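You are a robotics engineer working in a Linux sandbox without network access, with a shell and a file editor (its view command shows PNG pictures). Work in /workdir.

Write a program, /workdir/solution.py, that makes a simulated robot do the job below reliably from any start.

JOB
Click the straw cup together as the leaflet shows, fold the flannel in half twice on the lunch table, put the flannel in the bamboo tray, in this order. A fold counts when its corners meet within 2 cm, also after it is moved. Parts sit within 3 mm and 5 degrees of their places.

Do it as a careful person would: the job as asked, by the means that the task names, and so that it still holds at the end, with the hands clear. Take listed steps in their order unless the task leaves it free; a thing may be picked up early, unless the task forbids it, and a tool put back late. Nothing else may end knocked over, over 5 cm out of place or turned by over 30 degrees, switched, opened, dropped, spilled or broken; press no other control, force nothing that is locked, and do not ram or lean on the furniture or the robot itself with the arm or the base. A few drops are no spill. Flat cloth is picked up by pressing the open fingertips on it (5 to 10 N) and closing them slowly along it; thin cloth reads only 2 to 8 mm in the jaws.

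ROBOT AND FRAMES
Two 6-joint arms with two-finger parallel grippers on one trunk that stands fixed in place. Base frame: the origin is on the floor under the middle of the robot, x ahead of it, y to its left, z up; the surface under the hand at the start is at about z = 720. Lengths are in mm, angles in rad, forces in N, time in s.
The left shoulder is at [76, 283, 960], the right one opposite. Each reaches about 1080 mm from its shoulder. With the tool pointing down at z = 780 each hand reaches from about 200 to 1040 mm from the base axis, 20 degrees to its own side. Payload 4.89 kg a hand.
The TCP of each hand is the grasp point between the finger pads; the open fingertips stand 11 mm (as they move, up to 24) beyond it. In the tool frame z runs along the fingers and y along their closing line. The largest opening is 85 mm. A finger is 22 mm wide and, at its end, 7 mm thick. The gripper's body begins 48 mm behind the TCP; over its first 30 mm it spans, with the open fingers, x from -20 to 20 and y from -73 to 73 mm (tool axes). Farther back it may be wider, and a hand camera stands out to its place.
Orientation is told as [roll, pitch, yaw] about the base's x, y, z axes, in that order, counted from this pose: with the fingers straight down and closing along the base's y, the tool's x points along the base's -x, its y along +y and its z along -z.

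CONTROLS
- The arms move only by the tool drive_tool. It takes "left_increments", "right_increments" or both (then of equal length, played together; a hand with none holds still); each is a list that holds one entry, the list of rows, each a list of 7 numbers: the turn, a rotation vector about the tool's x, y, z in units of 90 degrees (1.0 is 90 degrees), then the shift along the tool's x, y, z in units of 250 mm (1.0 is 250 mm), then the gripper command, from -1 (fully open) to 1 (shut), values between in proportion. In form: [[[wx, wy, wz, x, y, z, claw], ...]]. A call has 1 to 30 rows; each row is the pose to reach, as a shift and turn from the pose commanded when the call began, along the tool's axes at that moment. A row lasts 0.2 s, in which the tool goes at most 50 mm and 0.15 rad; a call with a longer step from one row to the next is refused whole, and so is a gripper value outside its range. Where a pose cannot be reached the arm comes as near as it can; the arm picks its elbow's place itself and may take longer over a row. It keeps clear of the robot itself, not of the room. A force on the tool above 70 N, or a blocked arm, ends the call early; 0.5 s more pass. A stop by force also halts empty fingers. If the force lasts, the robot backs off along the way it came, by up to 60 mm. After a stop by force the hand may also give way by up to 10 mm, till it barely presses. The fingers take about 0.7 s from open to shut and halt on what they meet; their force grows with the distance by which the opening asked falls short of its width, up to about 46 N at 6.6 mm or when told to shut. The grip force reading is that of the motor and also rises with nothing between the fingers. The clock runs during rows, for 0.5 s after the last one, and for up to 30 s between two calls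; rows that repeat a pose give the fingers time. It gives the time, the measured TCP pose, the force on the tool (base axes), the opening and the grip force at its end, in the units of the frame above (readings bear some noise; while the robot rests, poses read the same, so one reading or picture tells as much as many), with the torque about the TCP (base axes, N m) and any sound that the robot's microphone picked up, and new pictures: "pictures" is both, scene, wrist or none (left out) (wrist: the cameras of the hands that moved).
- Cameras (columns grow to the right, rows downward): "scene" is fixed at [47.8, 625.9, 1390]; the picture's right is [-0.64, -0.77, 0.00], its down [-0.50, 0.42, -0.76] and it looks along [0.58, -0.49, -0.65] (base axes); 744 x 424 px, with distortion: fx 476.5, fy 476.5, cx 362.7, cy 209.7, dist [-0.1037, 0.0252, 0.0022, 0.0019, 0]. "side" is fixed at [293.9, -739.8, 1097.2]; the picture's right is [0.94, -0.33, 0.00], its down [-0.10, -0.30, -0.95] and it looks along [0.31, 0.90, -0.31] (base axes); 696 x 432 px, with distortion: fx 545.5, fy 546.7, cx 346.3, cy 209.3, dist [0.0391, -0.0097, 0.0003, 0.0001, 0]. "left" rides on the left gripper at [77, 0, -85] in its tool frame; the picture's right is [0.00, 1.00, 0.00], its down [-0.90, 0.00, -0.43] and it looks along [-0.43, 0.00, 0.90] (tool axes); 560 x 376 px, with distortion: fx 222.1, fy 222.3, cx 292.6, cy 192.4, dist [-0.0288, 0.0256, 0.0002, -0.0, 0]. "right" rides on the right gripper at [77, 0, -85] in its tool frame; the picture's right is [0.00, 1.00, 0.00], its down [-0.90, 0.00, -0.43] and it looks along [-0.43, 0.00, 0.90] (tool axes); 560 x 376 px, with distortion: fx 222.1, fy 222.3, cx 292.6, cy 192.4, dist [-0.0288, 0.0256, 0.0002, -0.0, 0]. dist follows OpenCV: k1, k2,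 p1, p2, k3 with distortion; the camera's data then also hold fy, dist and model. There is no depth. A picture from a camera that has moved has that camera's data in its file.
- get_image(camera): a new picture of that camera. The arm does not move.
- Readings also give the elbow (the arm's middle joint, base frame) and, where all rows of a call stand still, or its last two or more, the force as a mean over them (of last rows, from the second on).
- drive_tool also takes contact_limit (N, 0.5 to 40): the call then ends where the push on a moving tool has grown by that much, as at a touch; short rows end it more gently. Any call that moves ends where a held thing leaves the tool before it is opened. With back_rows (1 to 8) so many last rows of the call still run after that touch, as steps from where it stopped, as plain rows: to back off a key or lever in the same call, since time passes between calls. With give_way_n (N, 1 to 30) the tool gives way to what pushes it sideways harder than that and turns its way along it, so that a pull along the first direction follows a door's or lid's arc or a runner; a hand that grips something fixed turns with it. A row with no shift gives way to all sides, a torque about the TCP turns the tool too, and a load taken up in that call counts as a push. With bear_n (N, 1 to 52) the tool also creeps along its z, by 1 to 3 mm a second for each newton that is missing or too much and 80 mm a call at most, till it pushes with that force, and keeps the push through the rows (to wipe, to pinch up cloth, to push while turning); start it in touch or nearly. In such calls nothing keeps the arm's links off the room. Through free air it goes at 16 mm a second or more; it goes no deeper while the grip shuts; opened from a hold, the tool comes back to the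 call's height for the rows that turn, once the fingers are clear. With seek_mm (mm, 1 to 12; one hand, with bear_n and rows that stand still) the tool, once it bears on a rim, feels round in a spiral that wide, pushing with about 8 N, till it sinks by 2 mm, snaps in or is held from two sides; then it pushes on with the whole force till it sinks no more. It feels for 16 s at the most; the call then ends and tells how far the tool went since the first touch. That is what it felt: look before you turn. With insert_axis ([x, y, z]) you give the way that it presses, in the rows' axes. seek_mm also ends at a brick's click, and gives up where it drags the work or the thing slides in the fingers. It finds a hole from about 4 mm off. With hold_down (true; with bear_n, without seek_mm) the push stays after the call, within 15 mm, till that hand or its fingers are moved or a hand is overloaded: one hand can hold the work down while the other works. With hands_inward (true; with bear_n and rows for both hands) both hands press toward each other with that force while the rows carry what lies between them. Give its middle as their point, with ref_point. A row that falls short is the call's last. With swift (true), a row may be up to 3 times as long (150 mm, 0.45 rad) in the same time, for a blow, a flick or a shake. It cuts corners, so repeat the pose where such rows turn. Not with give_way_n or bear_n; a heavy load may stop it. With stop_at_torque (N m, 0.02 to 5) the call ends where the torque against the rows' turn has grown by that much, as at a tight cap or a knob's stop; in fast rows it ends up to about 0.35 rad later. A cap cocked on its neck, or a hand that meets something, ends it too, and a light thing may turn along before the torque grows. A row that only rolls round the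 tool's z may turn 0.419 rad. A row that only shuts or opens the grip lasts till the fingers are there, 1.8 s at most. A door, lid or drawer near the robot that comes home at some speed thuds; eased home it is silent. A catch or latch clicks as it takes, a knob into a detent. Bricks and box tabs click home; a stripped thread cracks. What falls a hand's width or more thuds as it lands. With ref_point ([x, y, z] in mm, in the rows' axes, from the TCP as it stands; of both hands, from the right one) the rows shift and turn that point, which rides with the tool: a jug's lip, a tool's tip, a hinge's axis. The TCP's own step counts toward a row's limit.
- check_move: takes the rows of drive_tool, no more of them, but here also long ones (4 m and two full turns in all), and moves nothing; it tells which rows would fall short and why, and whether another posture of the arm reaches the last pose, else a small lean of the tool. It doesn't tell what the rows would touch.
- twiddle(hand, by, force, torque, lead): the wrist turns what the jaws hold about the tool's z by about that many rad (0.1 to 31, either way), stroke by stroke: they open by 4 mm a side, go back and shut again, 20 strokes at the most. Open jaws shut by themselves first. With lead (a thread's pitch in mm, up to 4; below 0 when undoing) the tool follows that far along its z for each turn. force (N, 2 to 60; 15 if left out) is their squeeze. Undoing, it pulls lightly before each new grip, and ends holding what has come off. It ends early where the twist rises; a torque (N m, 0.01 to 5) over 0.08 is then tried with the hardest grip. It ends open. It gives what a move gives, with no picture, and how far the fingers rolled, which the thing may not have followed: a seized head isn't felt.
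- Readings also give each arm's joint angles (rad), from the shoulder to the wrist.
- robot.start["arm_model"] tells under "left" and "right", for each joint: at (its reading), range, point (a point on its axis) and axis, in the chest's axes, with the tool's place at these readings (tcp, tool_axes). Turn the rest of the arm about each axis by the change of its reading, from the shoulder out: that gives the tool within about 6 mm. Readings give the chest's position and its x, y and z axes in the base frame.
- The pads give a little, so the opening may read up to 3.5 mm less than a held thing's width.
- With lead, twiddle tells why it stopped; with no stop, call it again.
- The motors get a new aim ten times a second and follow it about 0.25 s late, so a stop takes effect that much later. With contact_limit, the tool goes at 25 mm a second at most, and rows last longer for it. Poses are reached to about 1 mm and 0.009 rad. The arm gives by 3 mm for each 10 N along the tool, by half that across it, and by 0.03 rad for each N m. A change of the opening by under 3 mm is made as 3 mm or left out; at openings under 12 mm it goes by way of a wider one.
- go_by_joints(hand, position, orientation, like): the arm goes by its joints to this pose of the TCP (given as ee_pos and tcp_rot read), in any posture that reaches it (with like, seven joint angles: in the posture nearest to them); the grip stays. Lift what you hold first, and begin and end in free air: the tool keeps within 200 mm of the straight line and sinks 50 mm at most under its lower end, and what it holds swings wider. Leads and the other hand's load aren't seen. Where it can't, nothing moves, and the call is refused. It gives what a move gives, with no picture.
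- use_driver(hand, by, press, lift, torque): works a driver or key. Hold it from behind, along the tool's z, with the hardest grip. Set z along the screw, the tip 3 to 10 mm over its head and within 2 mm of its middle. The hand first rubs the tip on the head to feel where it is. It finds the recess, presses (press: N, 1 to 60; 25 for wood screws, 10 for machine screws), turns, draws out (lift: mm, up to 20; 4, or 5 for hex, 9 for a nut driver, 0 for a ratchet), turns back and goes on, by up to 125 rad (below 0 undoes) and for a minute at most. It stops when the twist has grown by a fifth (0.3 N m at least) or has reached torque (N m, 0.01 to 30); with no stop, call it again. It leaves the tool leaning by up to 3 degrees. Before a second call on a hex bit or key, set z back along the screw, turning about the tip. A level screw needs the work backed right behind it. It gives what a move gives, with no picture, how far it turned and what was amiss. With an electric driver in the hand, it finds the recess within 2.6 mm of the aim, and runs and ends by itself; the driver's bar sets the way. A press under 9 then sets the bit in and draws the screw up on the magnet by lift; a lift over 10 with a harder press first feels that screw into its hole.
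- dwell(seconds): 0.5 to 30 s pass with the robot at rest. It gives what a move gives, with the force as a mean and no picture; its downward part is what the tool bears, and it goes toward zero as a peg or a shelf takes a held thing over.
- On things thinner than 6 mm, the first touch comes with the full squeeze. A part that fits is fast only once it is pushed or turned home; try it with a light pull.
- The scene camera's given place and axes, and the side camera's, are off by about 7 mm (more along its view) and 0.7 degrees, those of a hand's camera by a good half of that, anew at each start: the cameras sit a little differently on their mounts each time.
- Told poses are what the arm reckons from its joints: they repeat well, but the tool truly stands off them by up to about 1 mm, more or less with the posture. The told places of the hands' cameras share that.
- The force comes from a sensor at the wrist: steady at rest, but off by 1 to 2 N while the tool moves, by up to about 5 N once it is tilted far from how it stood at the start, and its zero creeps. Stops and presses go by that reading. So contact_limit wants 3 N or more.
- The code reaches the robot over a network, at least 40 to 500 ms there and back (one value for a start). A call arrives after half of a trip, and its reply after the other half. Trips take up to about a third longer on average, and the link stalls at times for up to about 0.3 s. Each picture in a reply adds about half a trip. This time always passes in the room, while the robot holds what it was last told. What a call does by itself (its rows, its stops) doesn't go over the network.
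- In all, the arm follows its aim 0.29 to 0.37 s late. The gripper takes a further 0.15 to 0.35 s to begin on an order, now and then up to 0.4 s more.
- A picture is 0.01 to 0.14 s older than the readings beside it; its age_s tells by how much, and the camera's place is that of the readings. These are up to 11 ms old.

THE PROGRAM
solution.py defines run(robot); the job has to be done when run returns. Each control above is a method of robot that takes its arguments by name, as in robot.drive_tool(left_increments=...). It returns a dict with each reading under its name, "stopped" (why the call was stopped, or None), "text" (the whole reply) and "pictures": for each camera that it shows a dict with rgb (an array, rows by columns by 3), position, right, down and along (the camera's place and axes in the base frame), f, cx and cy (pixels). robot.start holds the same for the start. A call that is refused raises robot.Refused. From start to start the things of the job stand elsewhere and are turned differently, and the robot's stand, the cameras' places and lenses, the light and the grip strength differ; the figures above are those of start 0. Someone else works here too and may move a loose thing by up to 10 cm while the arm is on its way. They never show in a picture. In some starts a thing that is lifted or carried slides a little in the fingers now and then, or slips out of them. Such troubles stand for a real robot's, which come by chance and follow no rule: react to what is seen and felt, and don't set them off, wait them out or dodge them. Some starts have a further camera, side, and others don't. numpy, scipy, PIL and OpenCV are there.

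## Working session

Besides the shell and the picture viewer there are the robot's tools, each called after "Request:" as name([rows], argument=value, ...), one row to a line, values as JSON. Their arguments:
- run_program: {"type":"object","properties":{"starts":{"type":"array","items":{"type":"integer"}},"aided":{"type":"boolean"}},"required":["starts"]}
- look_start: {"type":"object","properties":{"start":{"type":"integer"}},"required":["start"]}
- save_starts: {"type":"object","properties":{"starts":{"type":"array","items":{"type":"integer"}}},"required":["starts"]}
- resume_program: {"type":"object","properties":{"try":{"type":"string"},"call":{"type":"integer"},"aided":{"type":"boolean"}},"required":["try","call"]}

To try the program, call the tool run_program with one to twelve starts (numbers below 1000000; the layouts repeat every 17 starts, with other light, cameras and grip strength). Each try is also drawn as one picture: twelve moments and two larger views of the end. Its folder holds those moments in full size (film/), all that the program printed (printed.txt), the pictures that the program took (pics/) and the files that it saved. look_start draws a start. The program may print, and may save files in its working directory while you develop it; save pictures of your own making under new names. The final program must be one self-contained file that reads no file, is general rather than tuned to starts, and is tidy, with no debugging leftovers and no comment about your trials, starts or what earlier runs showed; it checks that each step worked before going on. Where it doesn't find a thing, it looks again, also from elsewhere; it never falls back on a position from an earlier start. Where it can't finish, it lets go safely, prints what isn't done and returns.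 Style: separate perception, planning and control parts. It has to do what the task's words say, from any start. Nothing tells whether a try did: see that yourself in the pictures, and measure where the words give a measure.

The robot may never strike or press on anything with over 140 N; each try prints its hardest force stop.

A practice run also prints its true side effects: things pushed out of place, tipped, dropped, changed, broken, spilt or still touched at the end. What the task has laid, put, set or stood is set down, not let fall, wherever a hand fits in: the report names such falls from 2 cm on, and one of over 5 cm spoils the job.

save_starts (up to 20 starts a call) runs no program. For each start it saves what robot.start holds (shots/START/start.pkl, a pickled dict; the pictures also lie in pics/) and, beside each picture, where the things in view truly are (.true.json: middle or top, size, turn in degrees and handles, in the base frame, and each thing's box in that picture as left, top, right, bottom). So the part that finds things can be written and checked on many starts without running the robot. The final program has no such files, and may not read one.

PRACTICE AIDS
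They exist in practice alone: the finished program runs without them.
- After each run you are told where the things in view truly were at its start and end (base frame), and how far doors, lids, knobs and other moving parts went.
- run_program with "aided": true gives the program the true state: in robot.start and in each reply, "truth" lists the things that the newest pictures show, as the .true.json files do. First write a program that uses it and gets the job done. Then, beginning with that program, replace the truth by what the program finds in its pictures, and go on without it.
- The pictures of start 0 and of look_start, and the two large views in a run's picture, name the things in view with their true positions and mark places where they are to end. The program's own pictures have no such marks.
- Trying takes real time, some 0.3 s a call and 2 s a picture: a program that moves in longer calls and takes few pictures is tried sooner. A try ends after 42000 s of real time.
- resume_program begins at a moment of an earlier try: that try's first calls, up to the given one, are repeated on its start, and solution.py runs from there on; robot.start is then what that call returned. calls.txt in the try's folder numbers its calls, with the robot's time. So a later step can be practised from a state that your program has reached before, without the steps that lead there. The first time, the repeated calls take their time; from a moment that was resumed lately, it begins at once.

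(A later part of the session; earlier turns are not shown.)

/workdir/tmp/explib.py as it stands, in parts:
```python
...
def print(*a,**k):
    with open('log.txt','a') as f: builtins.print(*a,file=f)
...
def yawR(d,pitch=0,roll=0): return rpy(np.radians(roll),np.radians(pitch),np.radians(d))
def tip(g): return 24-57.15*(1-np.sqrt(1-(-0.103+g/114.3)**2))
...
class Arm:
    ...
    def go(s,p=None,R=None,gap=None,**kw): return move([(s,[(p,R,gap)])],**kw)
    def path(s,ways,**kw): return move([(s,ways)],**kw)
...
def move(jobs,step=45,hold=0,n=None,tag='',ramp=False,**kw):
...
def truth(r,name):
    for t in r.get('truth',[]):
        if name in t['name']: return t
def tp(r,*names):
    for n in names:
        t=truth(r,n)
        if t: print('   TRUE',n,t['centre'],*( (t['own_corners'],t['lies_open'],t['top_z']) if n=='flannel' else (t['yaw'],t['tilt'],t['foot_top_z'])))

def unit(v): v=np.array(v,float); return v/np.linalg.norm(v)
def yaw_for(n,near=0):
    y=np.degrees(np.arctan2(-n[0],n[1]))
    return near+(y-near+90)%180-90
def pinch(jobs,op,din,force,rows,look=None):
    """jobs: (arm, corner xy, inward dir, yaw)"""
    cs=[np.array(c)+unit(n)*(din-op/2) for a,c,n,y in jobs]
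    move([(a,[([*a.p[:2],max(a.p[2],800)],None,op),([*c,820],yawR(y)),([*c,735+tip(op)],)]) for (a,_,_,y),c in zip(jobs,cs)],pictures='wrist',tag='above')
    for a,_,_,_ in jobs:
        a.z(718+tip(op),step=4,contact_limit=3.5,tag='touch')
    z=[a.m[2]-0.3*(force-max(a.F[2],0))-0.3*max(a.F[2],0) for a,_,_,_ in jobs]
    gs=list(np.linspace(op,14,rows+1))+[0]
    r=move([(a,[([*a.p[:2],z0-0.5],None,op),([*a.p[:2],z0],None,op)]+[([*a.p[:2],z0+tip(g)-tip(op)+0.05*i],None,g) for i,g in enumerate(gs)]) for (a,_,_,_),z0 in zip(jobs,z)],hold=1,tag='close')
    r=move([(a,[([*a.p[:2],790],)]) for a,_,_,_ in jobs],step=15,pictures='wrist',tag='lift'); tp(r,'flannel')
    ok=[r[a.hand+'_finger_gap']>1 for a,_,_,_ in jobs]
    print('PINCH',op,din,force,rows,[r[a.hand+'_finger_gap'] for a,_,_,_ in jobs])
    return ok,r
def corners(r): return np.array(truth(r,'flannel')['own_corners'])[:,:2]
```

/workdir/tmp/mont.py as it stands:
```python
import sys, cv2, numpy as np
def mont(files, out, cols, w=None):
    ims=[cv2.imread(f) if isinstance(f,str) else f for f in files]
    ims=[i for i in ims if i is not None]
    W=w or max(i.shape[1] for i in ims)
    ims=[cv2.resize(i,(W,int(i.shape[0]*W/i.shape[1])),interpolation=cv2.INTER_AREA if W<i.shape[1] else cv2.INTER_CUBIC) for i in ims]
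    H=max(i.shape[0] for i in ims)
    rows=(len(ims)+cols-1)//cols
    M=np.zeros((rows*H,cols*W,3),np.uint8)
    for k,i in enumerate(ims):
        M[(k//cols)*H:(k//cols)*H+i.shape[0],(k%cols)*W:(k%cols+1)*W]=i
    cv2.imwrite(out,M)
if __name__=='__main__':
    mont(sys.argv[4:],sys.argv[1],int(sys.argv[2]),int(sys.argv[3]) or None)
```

View /workdir/tmp/a.png

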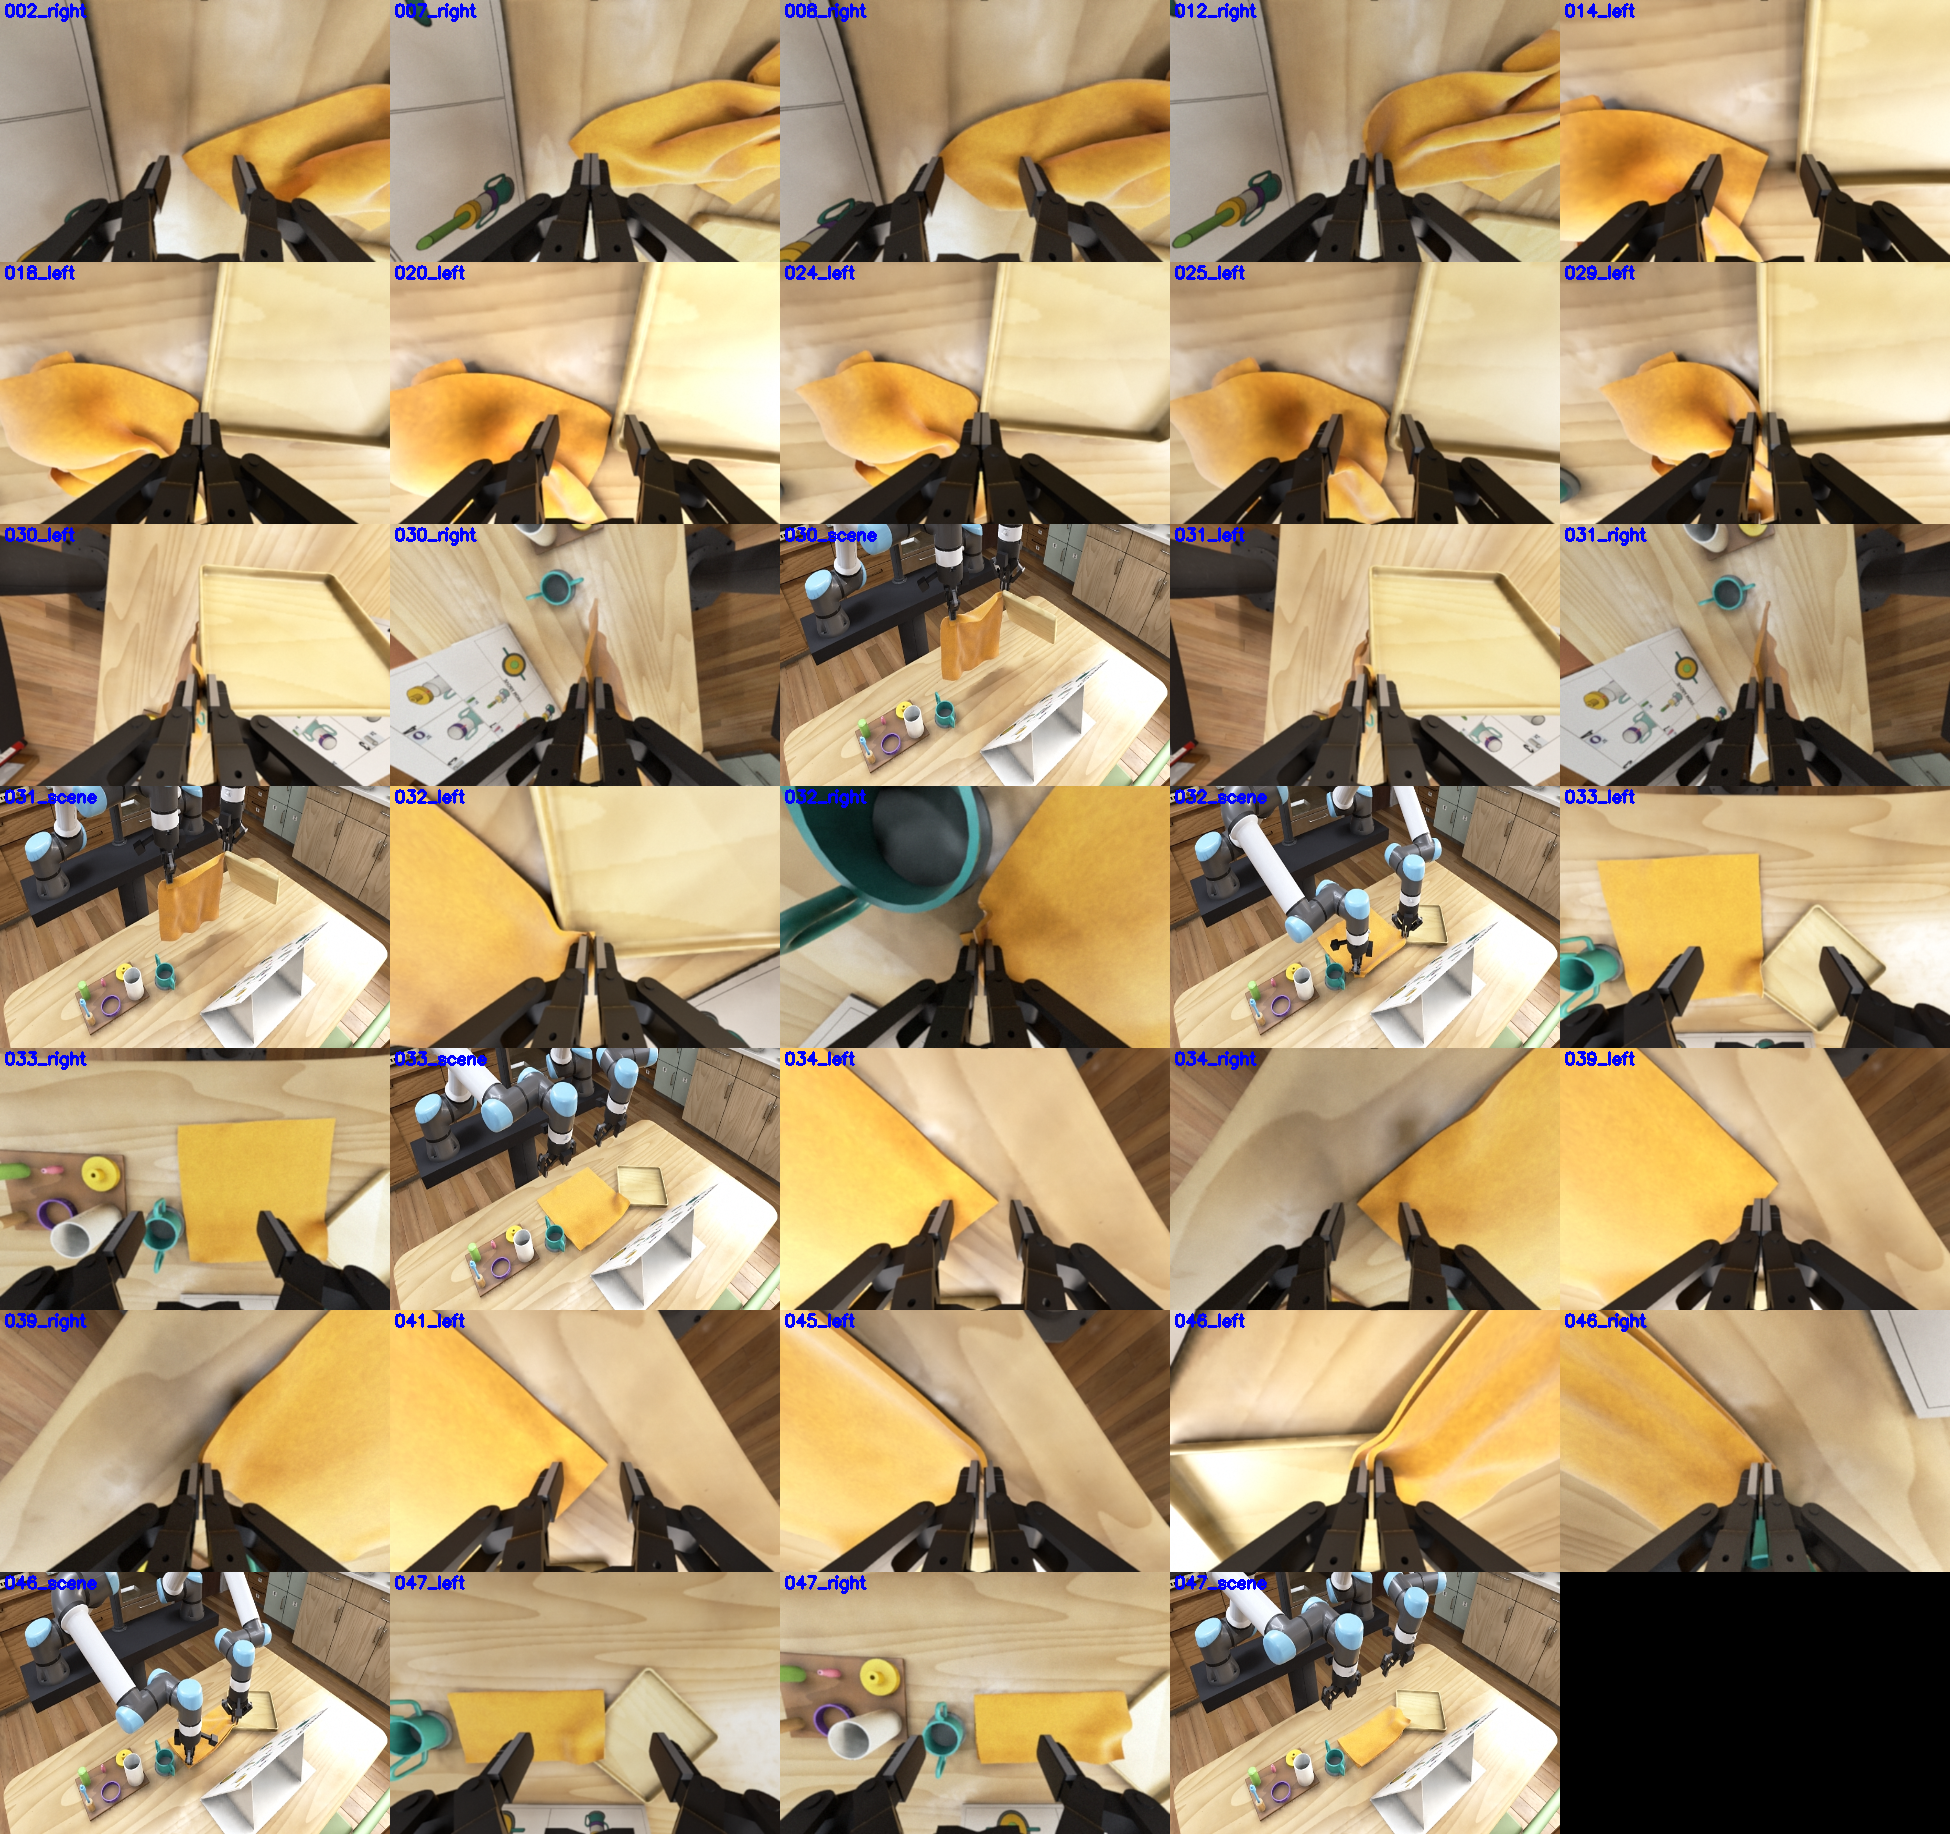

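```bash
cd /workdir; python3 - <<'E'
import sys,glob,cv2
sys.path.insert(0,'tmp')
from mont import mont
ims=[]
for s in (128,26,60):
    L=sorted(glob.glob(f'runs/005_start{s}/pics/*left.png'));R=sorted(glob.glob(f'runs/005_start{s}/pics/*right.png'))
    ims+=[R[-3],R[-2],L[-2],R[-1]]
mont(ims,'tmp/a.png',4,480)
E
for s in 128 26 60; do tail -14 runs/005_start$s/log.txt | grep -E '^(lift|fold|   TRUE|PINCH)' | cut -c1-160; done
```

```text
lift l [505.0, 119.6, 790.0] > [505.6, 117.8, 789.7] [-0.008, 0.004, 0.759] F [0.9, -5.6, -0.5] g 4.0 39.0  77.2 20 
lift r [515.3, -113.5, 790.0] > [514.9, -111.9, 788.8] [0.004, 0.005, -0.768] F [-0.1, 5.4, -0.4] g 4.5 38.7  77.2 20 
   TRUE flannel [609.0, 9.0, 737.0] [[502.0, 121.0, 760.0], [508.0, -121.0, 755.0], [753.0, -131.0, 723.0], [735.0, 138.0, 740.0]] 0.9 784.0
PINCH 60 70 10 1 [4.0, 4.5]
fold l [710.3, 113.2, 758.0] > [710.9, 112.8, 758.4] [0.004, 0.002, 2.325] F [0.0, -0.3, 2.0] g 3.5 38.9  81.6 56 
fold r [727.4, -107.2, 758.0] > [728.0, -106.8, 757.7] [0.002, -0.005, -2.327] F [0.2, 0.2, 2.1] g 4.0 38.2  81.6 56 
   TRUE flannel [692.0, 8.0, 728.0] [[707.0, 108.0, 732.0], [716.0, -99.0, 729.0], [755.0, -132.0, 723.0], [739.0, 134.0, 735.0]] 0.47 754.0
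   TRUE flannel [692.0, 11.0, 727.0] [[763.0, 136.0, 766.0], [762.0, -134.0, 723.0], [750.0, -127.0, 723.0], [739.0, 134.0, 734.0]] 0.52 766.0
lift l [485.8, 149.4, 790.0] > [486.0, 148.8, 790.5] [0.009, 0.011, 0.777] F [-0.1, -3.3, -0.8] g 2.7 39.0  82.9 27 
lift r [494.9, -123.5, 790.0] > [494.8, -122.3, 790.7] [0.004, 0.0, -0.771] F [-0.1, 4.0, -0.4] g 3.2 39.1  82.9 27 
   TRUE flannel [600.0, 19.0, 733.0] [[484.0, 148.0, 765.0], [492.0, -120.0, 768.0], [741.0, -127.0, 723.0], [740.0, 164.0, 731.0]] 0.93 782.0
PINCH 60 45 6 5 [2.7, 3.2]
fold l [724.0, 148.2, 758.0] > [724.0, 147.7, 758.5] [0.004, 0.002, 2.353] F [0.3, -1.0, 0.9] g 2.7 38.9  87.0 45 
fold r [725.2, -110.9, 758.0] > [725.3, -110.7, 758.0] [0.0, -0.002, -2.342] F [-0.9, 1.9, 2.4] g 3.2 38.6  87.0 45 
   TRUE flannel [685.0, 21.0, 728.0] [[726.0, 145.0, 733.0], [728.0, -107.0, 735.0], [742.0, -131.0, 723.0], [729.0, 165.0, 729.0]] 0.46 749.0
   TRUE flannel [685.0, 21.0, 726.0] [[761.0, 164.0, 728.0], [760.0, -121.0, 732.0], [736.0, -129.0, 723.0], [735.0, 160.0, 723.0]] 0.51 741.0
lift l [491.5, 96.8, 790.0] > [490.8, 97.2, 789.6] [0.0, -0.002, 0.798] F [0.3, -0.7, -0.1] g 4.2 8.7  91.2 14 
   TRUE flannel [618.0, -14.0, 731.0] [[490.0, 97.0, 765.0], [522.0, -160.0, 776.0], [731.0, -145.0, 723.0], [746.0, 144.0, 731.0]] 0.91 778.0
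PINCH 50 42 6 5 [4.2]
fold l [731.1, 129.2, 758.0] > [730.9, 128.8, 757.3] [-0.001, -0.002, 2.368] F [-0.4, -0.5, 1.4] g 4.2 8.1  95.3 46 
fold r [718.0, -128.5, 758.0] > [718.0, -128.5, 759.1] [0.002, 0.004, -2.201] F [-0.4, 0.6, 2.6] g 1.9 38.9  95.3 46 
   TRUE flannel [694.0, -4.0, 728.0] [[733.0, 126.0, 733.0], [720.0, -126.0, 746.0], [731.0, -146.0, 722.0], [743.0, 142.0, 731.0]] 0.46 749.0
   TRUE flannel [695.0, -7.0, 727.0] [[747.0, 136.0, 746.0], [771.0, -142.0, 723.0], [735.0, -145.0, 723.0], [741.0, 140.0, 730.0]] 0.5 749.0
```

View /workdir/tmp/a.png

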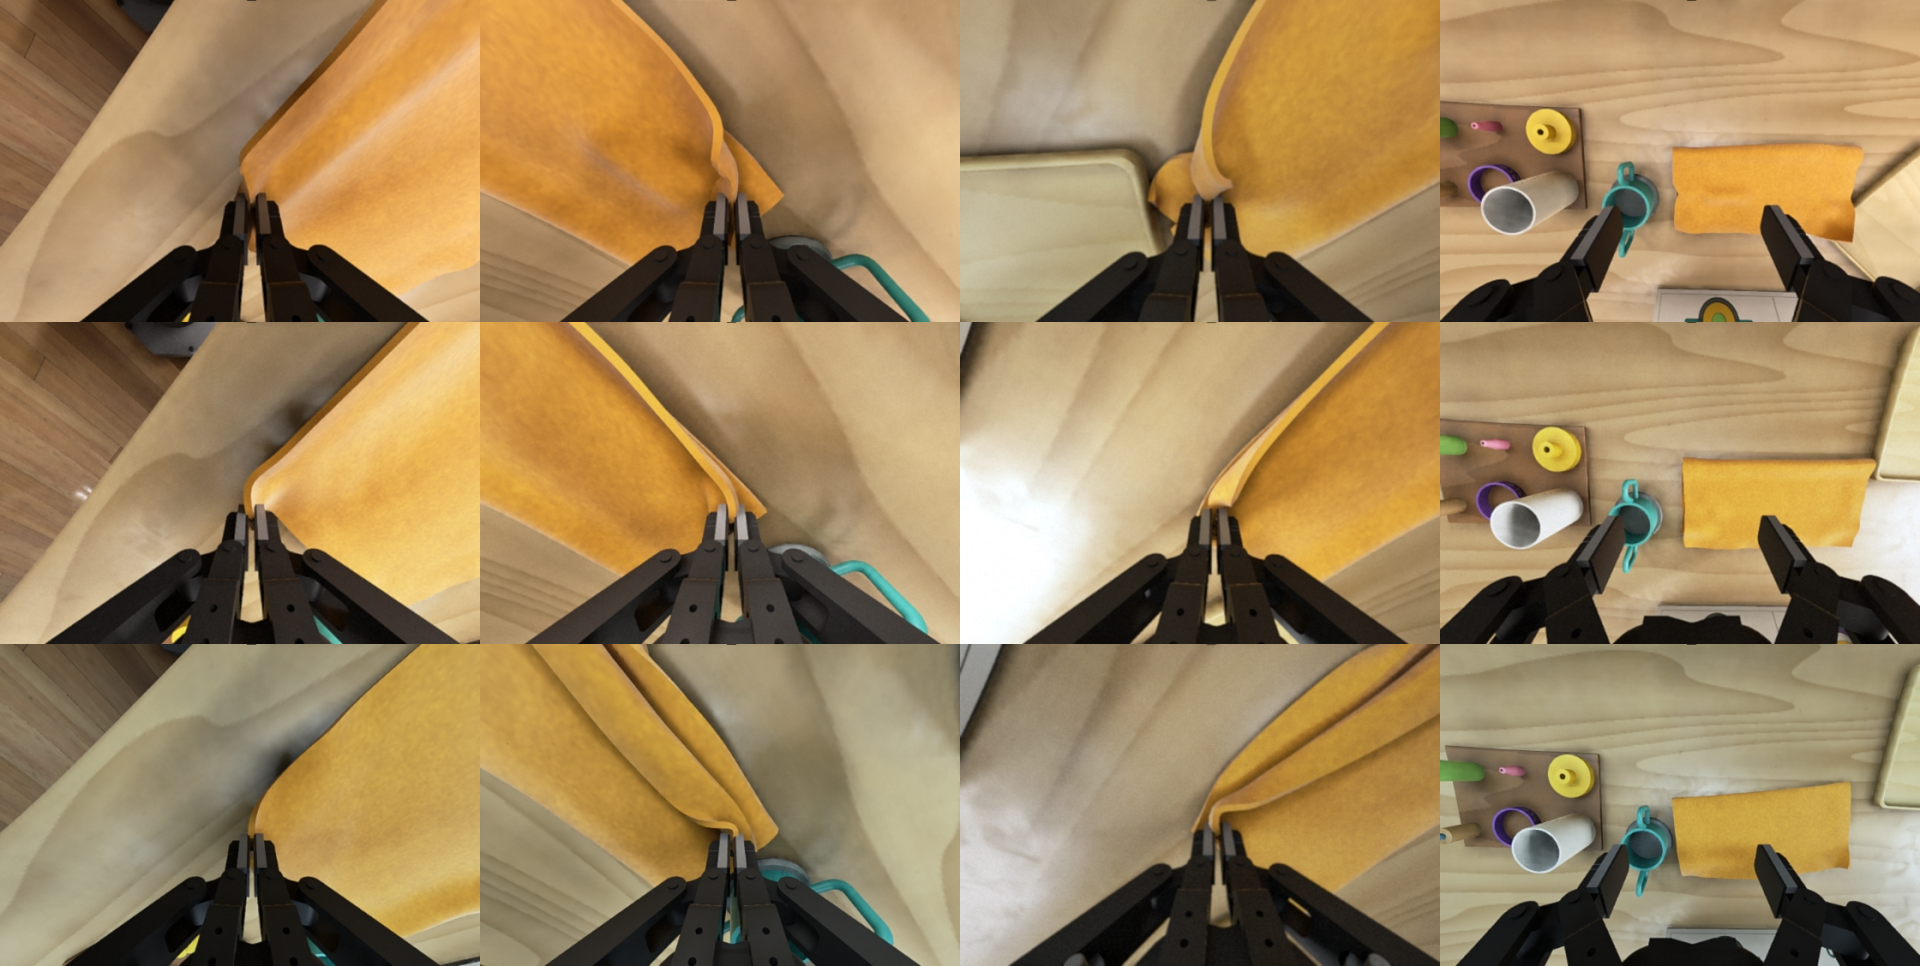

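```bash
cd /workdir; python3 - <<'E'
s=open('tmp/explib.py').read()
s=s[:s.index('def pinch(')]
s+='''
def corners(r): return np.array(truth(r,'flannel')['own_corners'])[:,:2]
def pinch(jobs,op=60,din=70,force=9,rows=4,shift=0.,lift=790,top=727,roll=0):
    """jobs: (arm, corner xy, inward dir, yaw or R)"""
    J=[]
    for a,c,n,y in jobs:
        n=np.r_[unit(n),0]; R=yawR(y) if np.isscalar(y) else y
        R=Rot.from_rotvec(np.cross([0,0,-1],n)*np.radians(roll)).as_matrix()@R
        J.append((a,np.r_[c,0]+n*(din-op/2),n,R))
    def tcp(c,R,g,z): return c+[0,0,z]-R[:,2]*tip(g)
    move([(a,[([*a.p[:2],max(a.p[2],810)],None,op),(c+[0,0,830],R),(tcp(c,R,op,top+10),)]) for a,c,n,R in J],pictures='wrist',tag='above')
    for a,c,n,R in J: a.go(tcp(c,R,op,716),step=4,contact_limit=3.5,tag='touch')
    z=[(a.m+R[:,2]*tip(op))[2]-0.3*force for a,c,n,R in J]
    gs=list(np.linspace(op,14,rows+1))[1:]+[0]
    r=move([(a,[(tcp(c,R,op,z0+.5),None,op),(tcp(c,R,op,z0),None,op)]+[(tcp(c+n*shift*(op-max(g,6))/2,R,g,z0+0.05*i),None,g) for i,g in enumerate(gs)]) for (a,c,n,R),z0 in zip(J,z)],hold=1,tag='close')
    r=move([(a,[([*a.p[:2],lift],)]) for a,c,n,R in J],step=15,pictures='wrist',tag='lift'); tp(r,'flannel')
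    print('PINCH',op,din,force,rows,shift,roll,[r[j[0].hand+'_finger_gap'] for j in J],np.round(z,1))
    return [r[j[0].hand+'_finger_gap']>1.5 for j in J],r
def release(arms,ends,op=30):
    r=move([(A,[(None,None,op),(A.p+[0,0,1],),(A.p+[0,0,2],),(A.p+[0,0,3],),(A.p+[0,0,50],),([*e,930],yawR(0,15),85)]) for A,e in zip(arms,ends)],pictures='both',tag='release'); tp(r,'flannel')
    return r
'''
open('tmp/explib.py','w').write(s)
E
cat tmp/explib.py > solution.py; cat >> solution.py <<'E'
def run(robot):
    idx=[648.5,692.9,523.5,598.5,610.4,720.2,521.7,513.9,578.6,700.4,677.3,599.1]
    k=int(np.argmin(np.abs(np.array(idx)-robot.start['left_ee_pos'][0])))
    t0=time.time()
    L=Arm(robot,'left');R=Arm(robot,'right'); r=robot.start
    cx,cy,_=truth(r,'lunch table')['top']; O=np.array([cx,cy])
    h=truth(r,'holder'); hy=(h['yaw']+90)%180-90; c=h['centre'][:2]
    R.path([([*c,900],yawR(hy),85),([*c,770],)]); R.go(gap=0); s=90 if hy>0 else -90
    R.path([([*c,793],),([cx-300,cy-140,793],yawR(s)),([cx-305,cy-370,793],),([cx-305,cy-370,770.5],)],step=30); R.go(gap=85)
    R.path([([cx-305,cy-370,900],),([cx-200,cy-330,930],yawR(0))])
    m=np.array(truth(r,'flannel')['centre'][:2]); goal=O+[-225,-60]; mode=k%2
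    print('HEAP',mode)
    if mode==0:
        ok,r=pinch([(L,m+[10,-35],(0,1),0)],op=70,din=70,top=775,lift=775,force=7)
        L.go([*goal,775],yawR(-45),step=25); L.z(762); r=release([L],[goal+[60,0]],60)
    else:
        L.path([([*m,830],yawR(70),85),([*m,790],)]); L.z(730,step=4,contact_limit=4,tag='touch'); z=L.m[2]-1.5
        L.z(z); L.go([*goal,z],yawR(25),step=20,tag='slide'); r=release([L],[goal+[60,0]],85)
    L.go([cx-200,cy+250,900],yawR(0))
    shift=(k//2)%2
    f=truth(r,'flannel'); m=np.array(f['centre'][:2])
    for A,j,near in((R,2,60),(L,3,-40)):
        for i in range(3):
            n=m-corners(r)[j]; ok,r=pinch([(A,corners(r)[j],n,yaw_for(n,near))],shift=shift,lift=765)
            if ok[0]: break
        else: return
    ym=cy-45; xm=cx-250
    r=move([(L,[([*L.p[:2],880],),([xm,ym+112,1070],yawR(-70))]),(R,[([*R.p[:2],880],),([xm,ym-112,1070],yawR(70))])],step=35,tag='up'); tp(r,'flannel')
    r=move([(L,[([xm,ym+150,1070],)]),(R,[([xm,ym-150,1070],)])],step=3,contact_limit=3,pictures='both',tag='stretch'); tp(r,'flannel')
    yl,yr=L.p[1]-4,R.p[1]+4
    W=[(cx-390,1070),(cx-390,1010),(cx-330,920),(cx-200,795),(cx-120,765),(cx-85,755)]
    r=move([(L,[([x,yl,z],yawR(-90+9*i)) for i,(x,z) in enumerate(W)]),(R,[([x,yr,z],yawR(90-9*i)) for i,(x,z) in enumerate(W)])],step=25,tag='lay'); tp(r,'flannel')
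    r=release([L,R],[O+[-150,85],O+[-150,-175]])
    C=corners(r); print('SIDES',np.linalg.norm(C-np.roll(C,1,0),axis=1).round(),time.time()-t0)
    if truth(r,'flannel')['lies_open']<0.85: return
    m=C.mean(0); near=sorted(np.argsort(C[:,0])[:2],key=lambda k:-C[k,1]); far=sorted(np.argsort(C[:,0])[2:],key=lambda k:-C[k,1])
    jobs=[(A,C[j],m-C[j],yaw_for(m-C[j],0)) for A,j in zip((L,R),far)]
    ok,r=pinch(jobs,shift=shift)
    if not all(ok): return
    C2=corners(r); f=unit(C2[near].mean(0)-C2[far].mean(0)); e=unit(C2[near[0]]-C2[near[1]]); mid=C2[near].mean(0)-f*42
    half=np.linalg.norm(L.p-R.p)/2-(0 if shift else 1.5); ways=[]
    for (A,c,n,y),sg in zip(jobs,(1,-1)):
        a=A.p[:2]; b=mid+sg*e*half
        ways.append((A,[([*(a+(b-a)*(1-np.cos(np.pi*s))/2),758+max(32*(1-s),90*np.sin(np.pi*s))],yawR(y-sg*90*s)) for s in np.linspace(0,1,9)[1:]]))
    ways=[(A,[(p,yawR(j[3]+sg*90*s)) for (p,_),s in zip(w,np.linspace(0,1,9)[1:])]) for (A,w),j,sg in zip(ways,jobs,(-1,1))]
    r=move(ways,step=25,pictures='wrist',tag='fold'); tp(r,'flannel')
    r=release([L,R],[O+[-220,85],O+[-220,-175]])
    C=corners(r); print('FOLD1',shift,[(round(float((C[a]-C[b])@f)),round(float((C[a]-C[b])@e))) for a,b in zip(far,near)],time.time()-t0)
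    # second fold
    cl=(C[far[0]]+C[near[0]])/2; cr=(C[far[1]]+C[near[1]])/2; e=unit(cl-cr); g=np.array([e[1],-e[0]]); v=k//2%3 if k<6 else (k//2+1)%3
    print('VARIANT',v)
    R.go([cx-200,cy-400,960],yawR(0)); y=yaw_for(e,0)
    if v<2:
        a=cr+g*(65 if k%2 else 45)
        ok,r=pinch([(L,a,e,y)],**(dict(op=70,din=78,force=10) if v==0 else dict(op=80,din=62,force=10,roll=6)),shift=1,top=738)
        a=L.p[:2]; b=cl+g*(65 if k%2 else 45)-e*(55 if v==0 else 45)
        r=L.path([([*(a+(b-a)*(1-np.cos(np.pi*s))/2),770+max(20*(1-s),80*np.sin(np.pi*s))],yawR(y)) for s in np.linspace(0,1,9)[1:]],step=25,pictures='both',tag='fold2'); tp(r,'flannel')
        r=release([L],[O+[-220,0]],40)
    else:
        a=(cl+cr)/2+g*60
        ok,r=pinch([(L,a-e*40,e,y)],op=80,din=80,force=10,top=738)
        a=L.p[:2]
        r=L.z(900,step=25,pictures='both'); tp(r,'flannel')
        r=L.path([([*(a+e*d),z],) for d,z in((10,880),(50,830),(110,790),(150,770))],step=20,pictures='both',tag='fold2'); tp(r,'flannel')
        r=release([L],[O+[-220,0]],40)
    C=corners(r); print('FOLD2',v,(C-C.mean(0)).round().tolist(),time.time()-t0)
    m=np.array(truth(r,'flannel')['centre'][:2]); T=truth(r,'bamboo') or truth(robot.start,'bamboo'); tc=np.array(T['centre'][:2])
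    n=unit(m-C.mean(0)); y=yaw_for(n,0)
    ok,r=pinch([(L,C.mean(0),n,y)],op=80,din=65,force=10,roll=0 if k%2 else 10,shift=1,top=750)
    ds=[np.array([np.cos(t),np.sin(t)]) for t in np.radians(T['yaw']+45+90*np.arange(4))]; d=max(ds,key=lambda d:d@n)
    y2=y+np.degrees(np.arctan2(n[0]*d[1]-n[1]*d[0],n@d))
    r=L.path([([*(L.p[:2]+n*40),870],),([*(L.p[:2]+n*60),970],),([*(tc+d*90),970],yawR(y2))],step=30,pictures='both'); tp(r,'flannel')
    r=L.path([([*(tc+d*s),z],) for s,z in((90,925),(60,870),(0,810),(-45,780),(-60,772))],step=20,pictures='both',tag='tray'); tp(r,'flannel')
    r=release([L],[tc+[50,0]],45)
    C=corners(r); print('TRAY',(C-C.mean(0)).round().tolist(),np.array(truth(r,'flannel')['centre'][:2])-tc,time.time()-t0)
E
```

```text
(no output)
```

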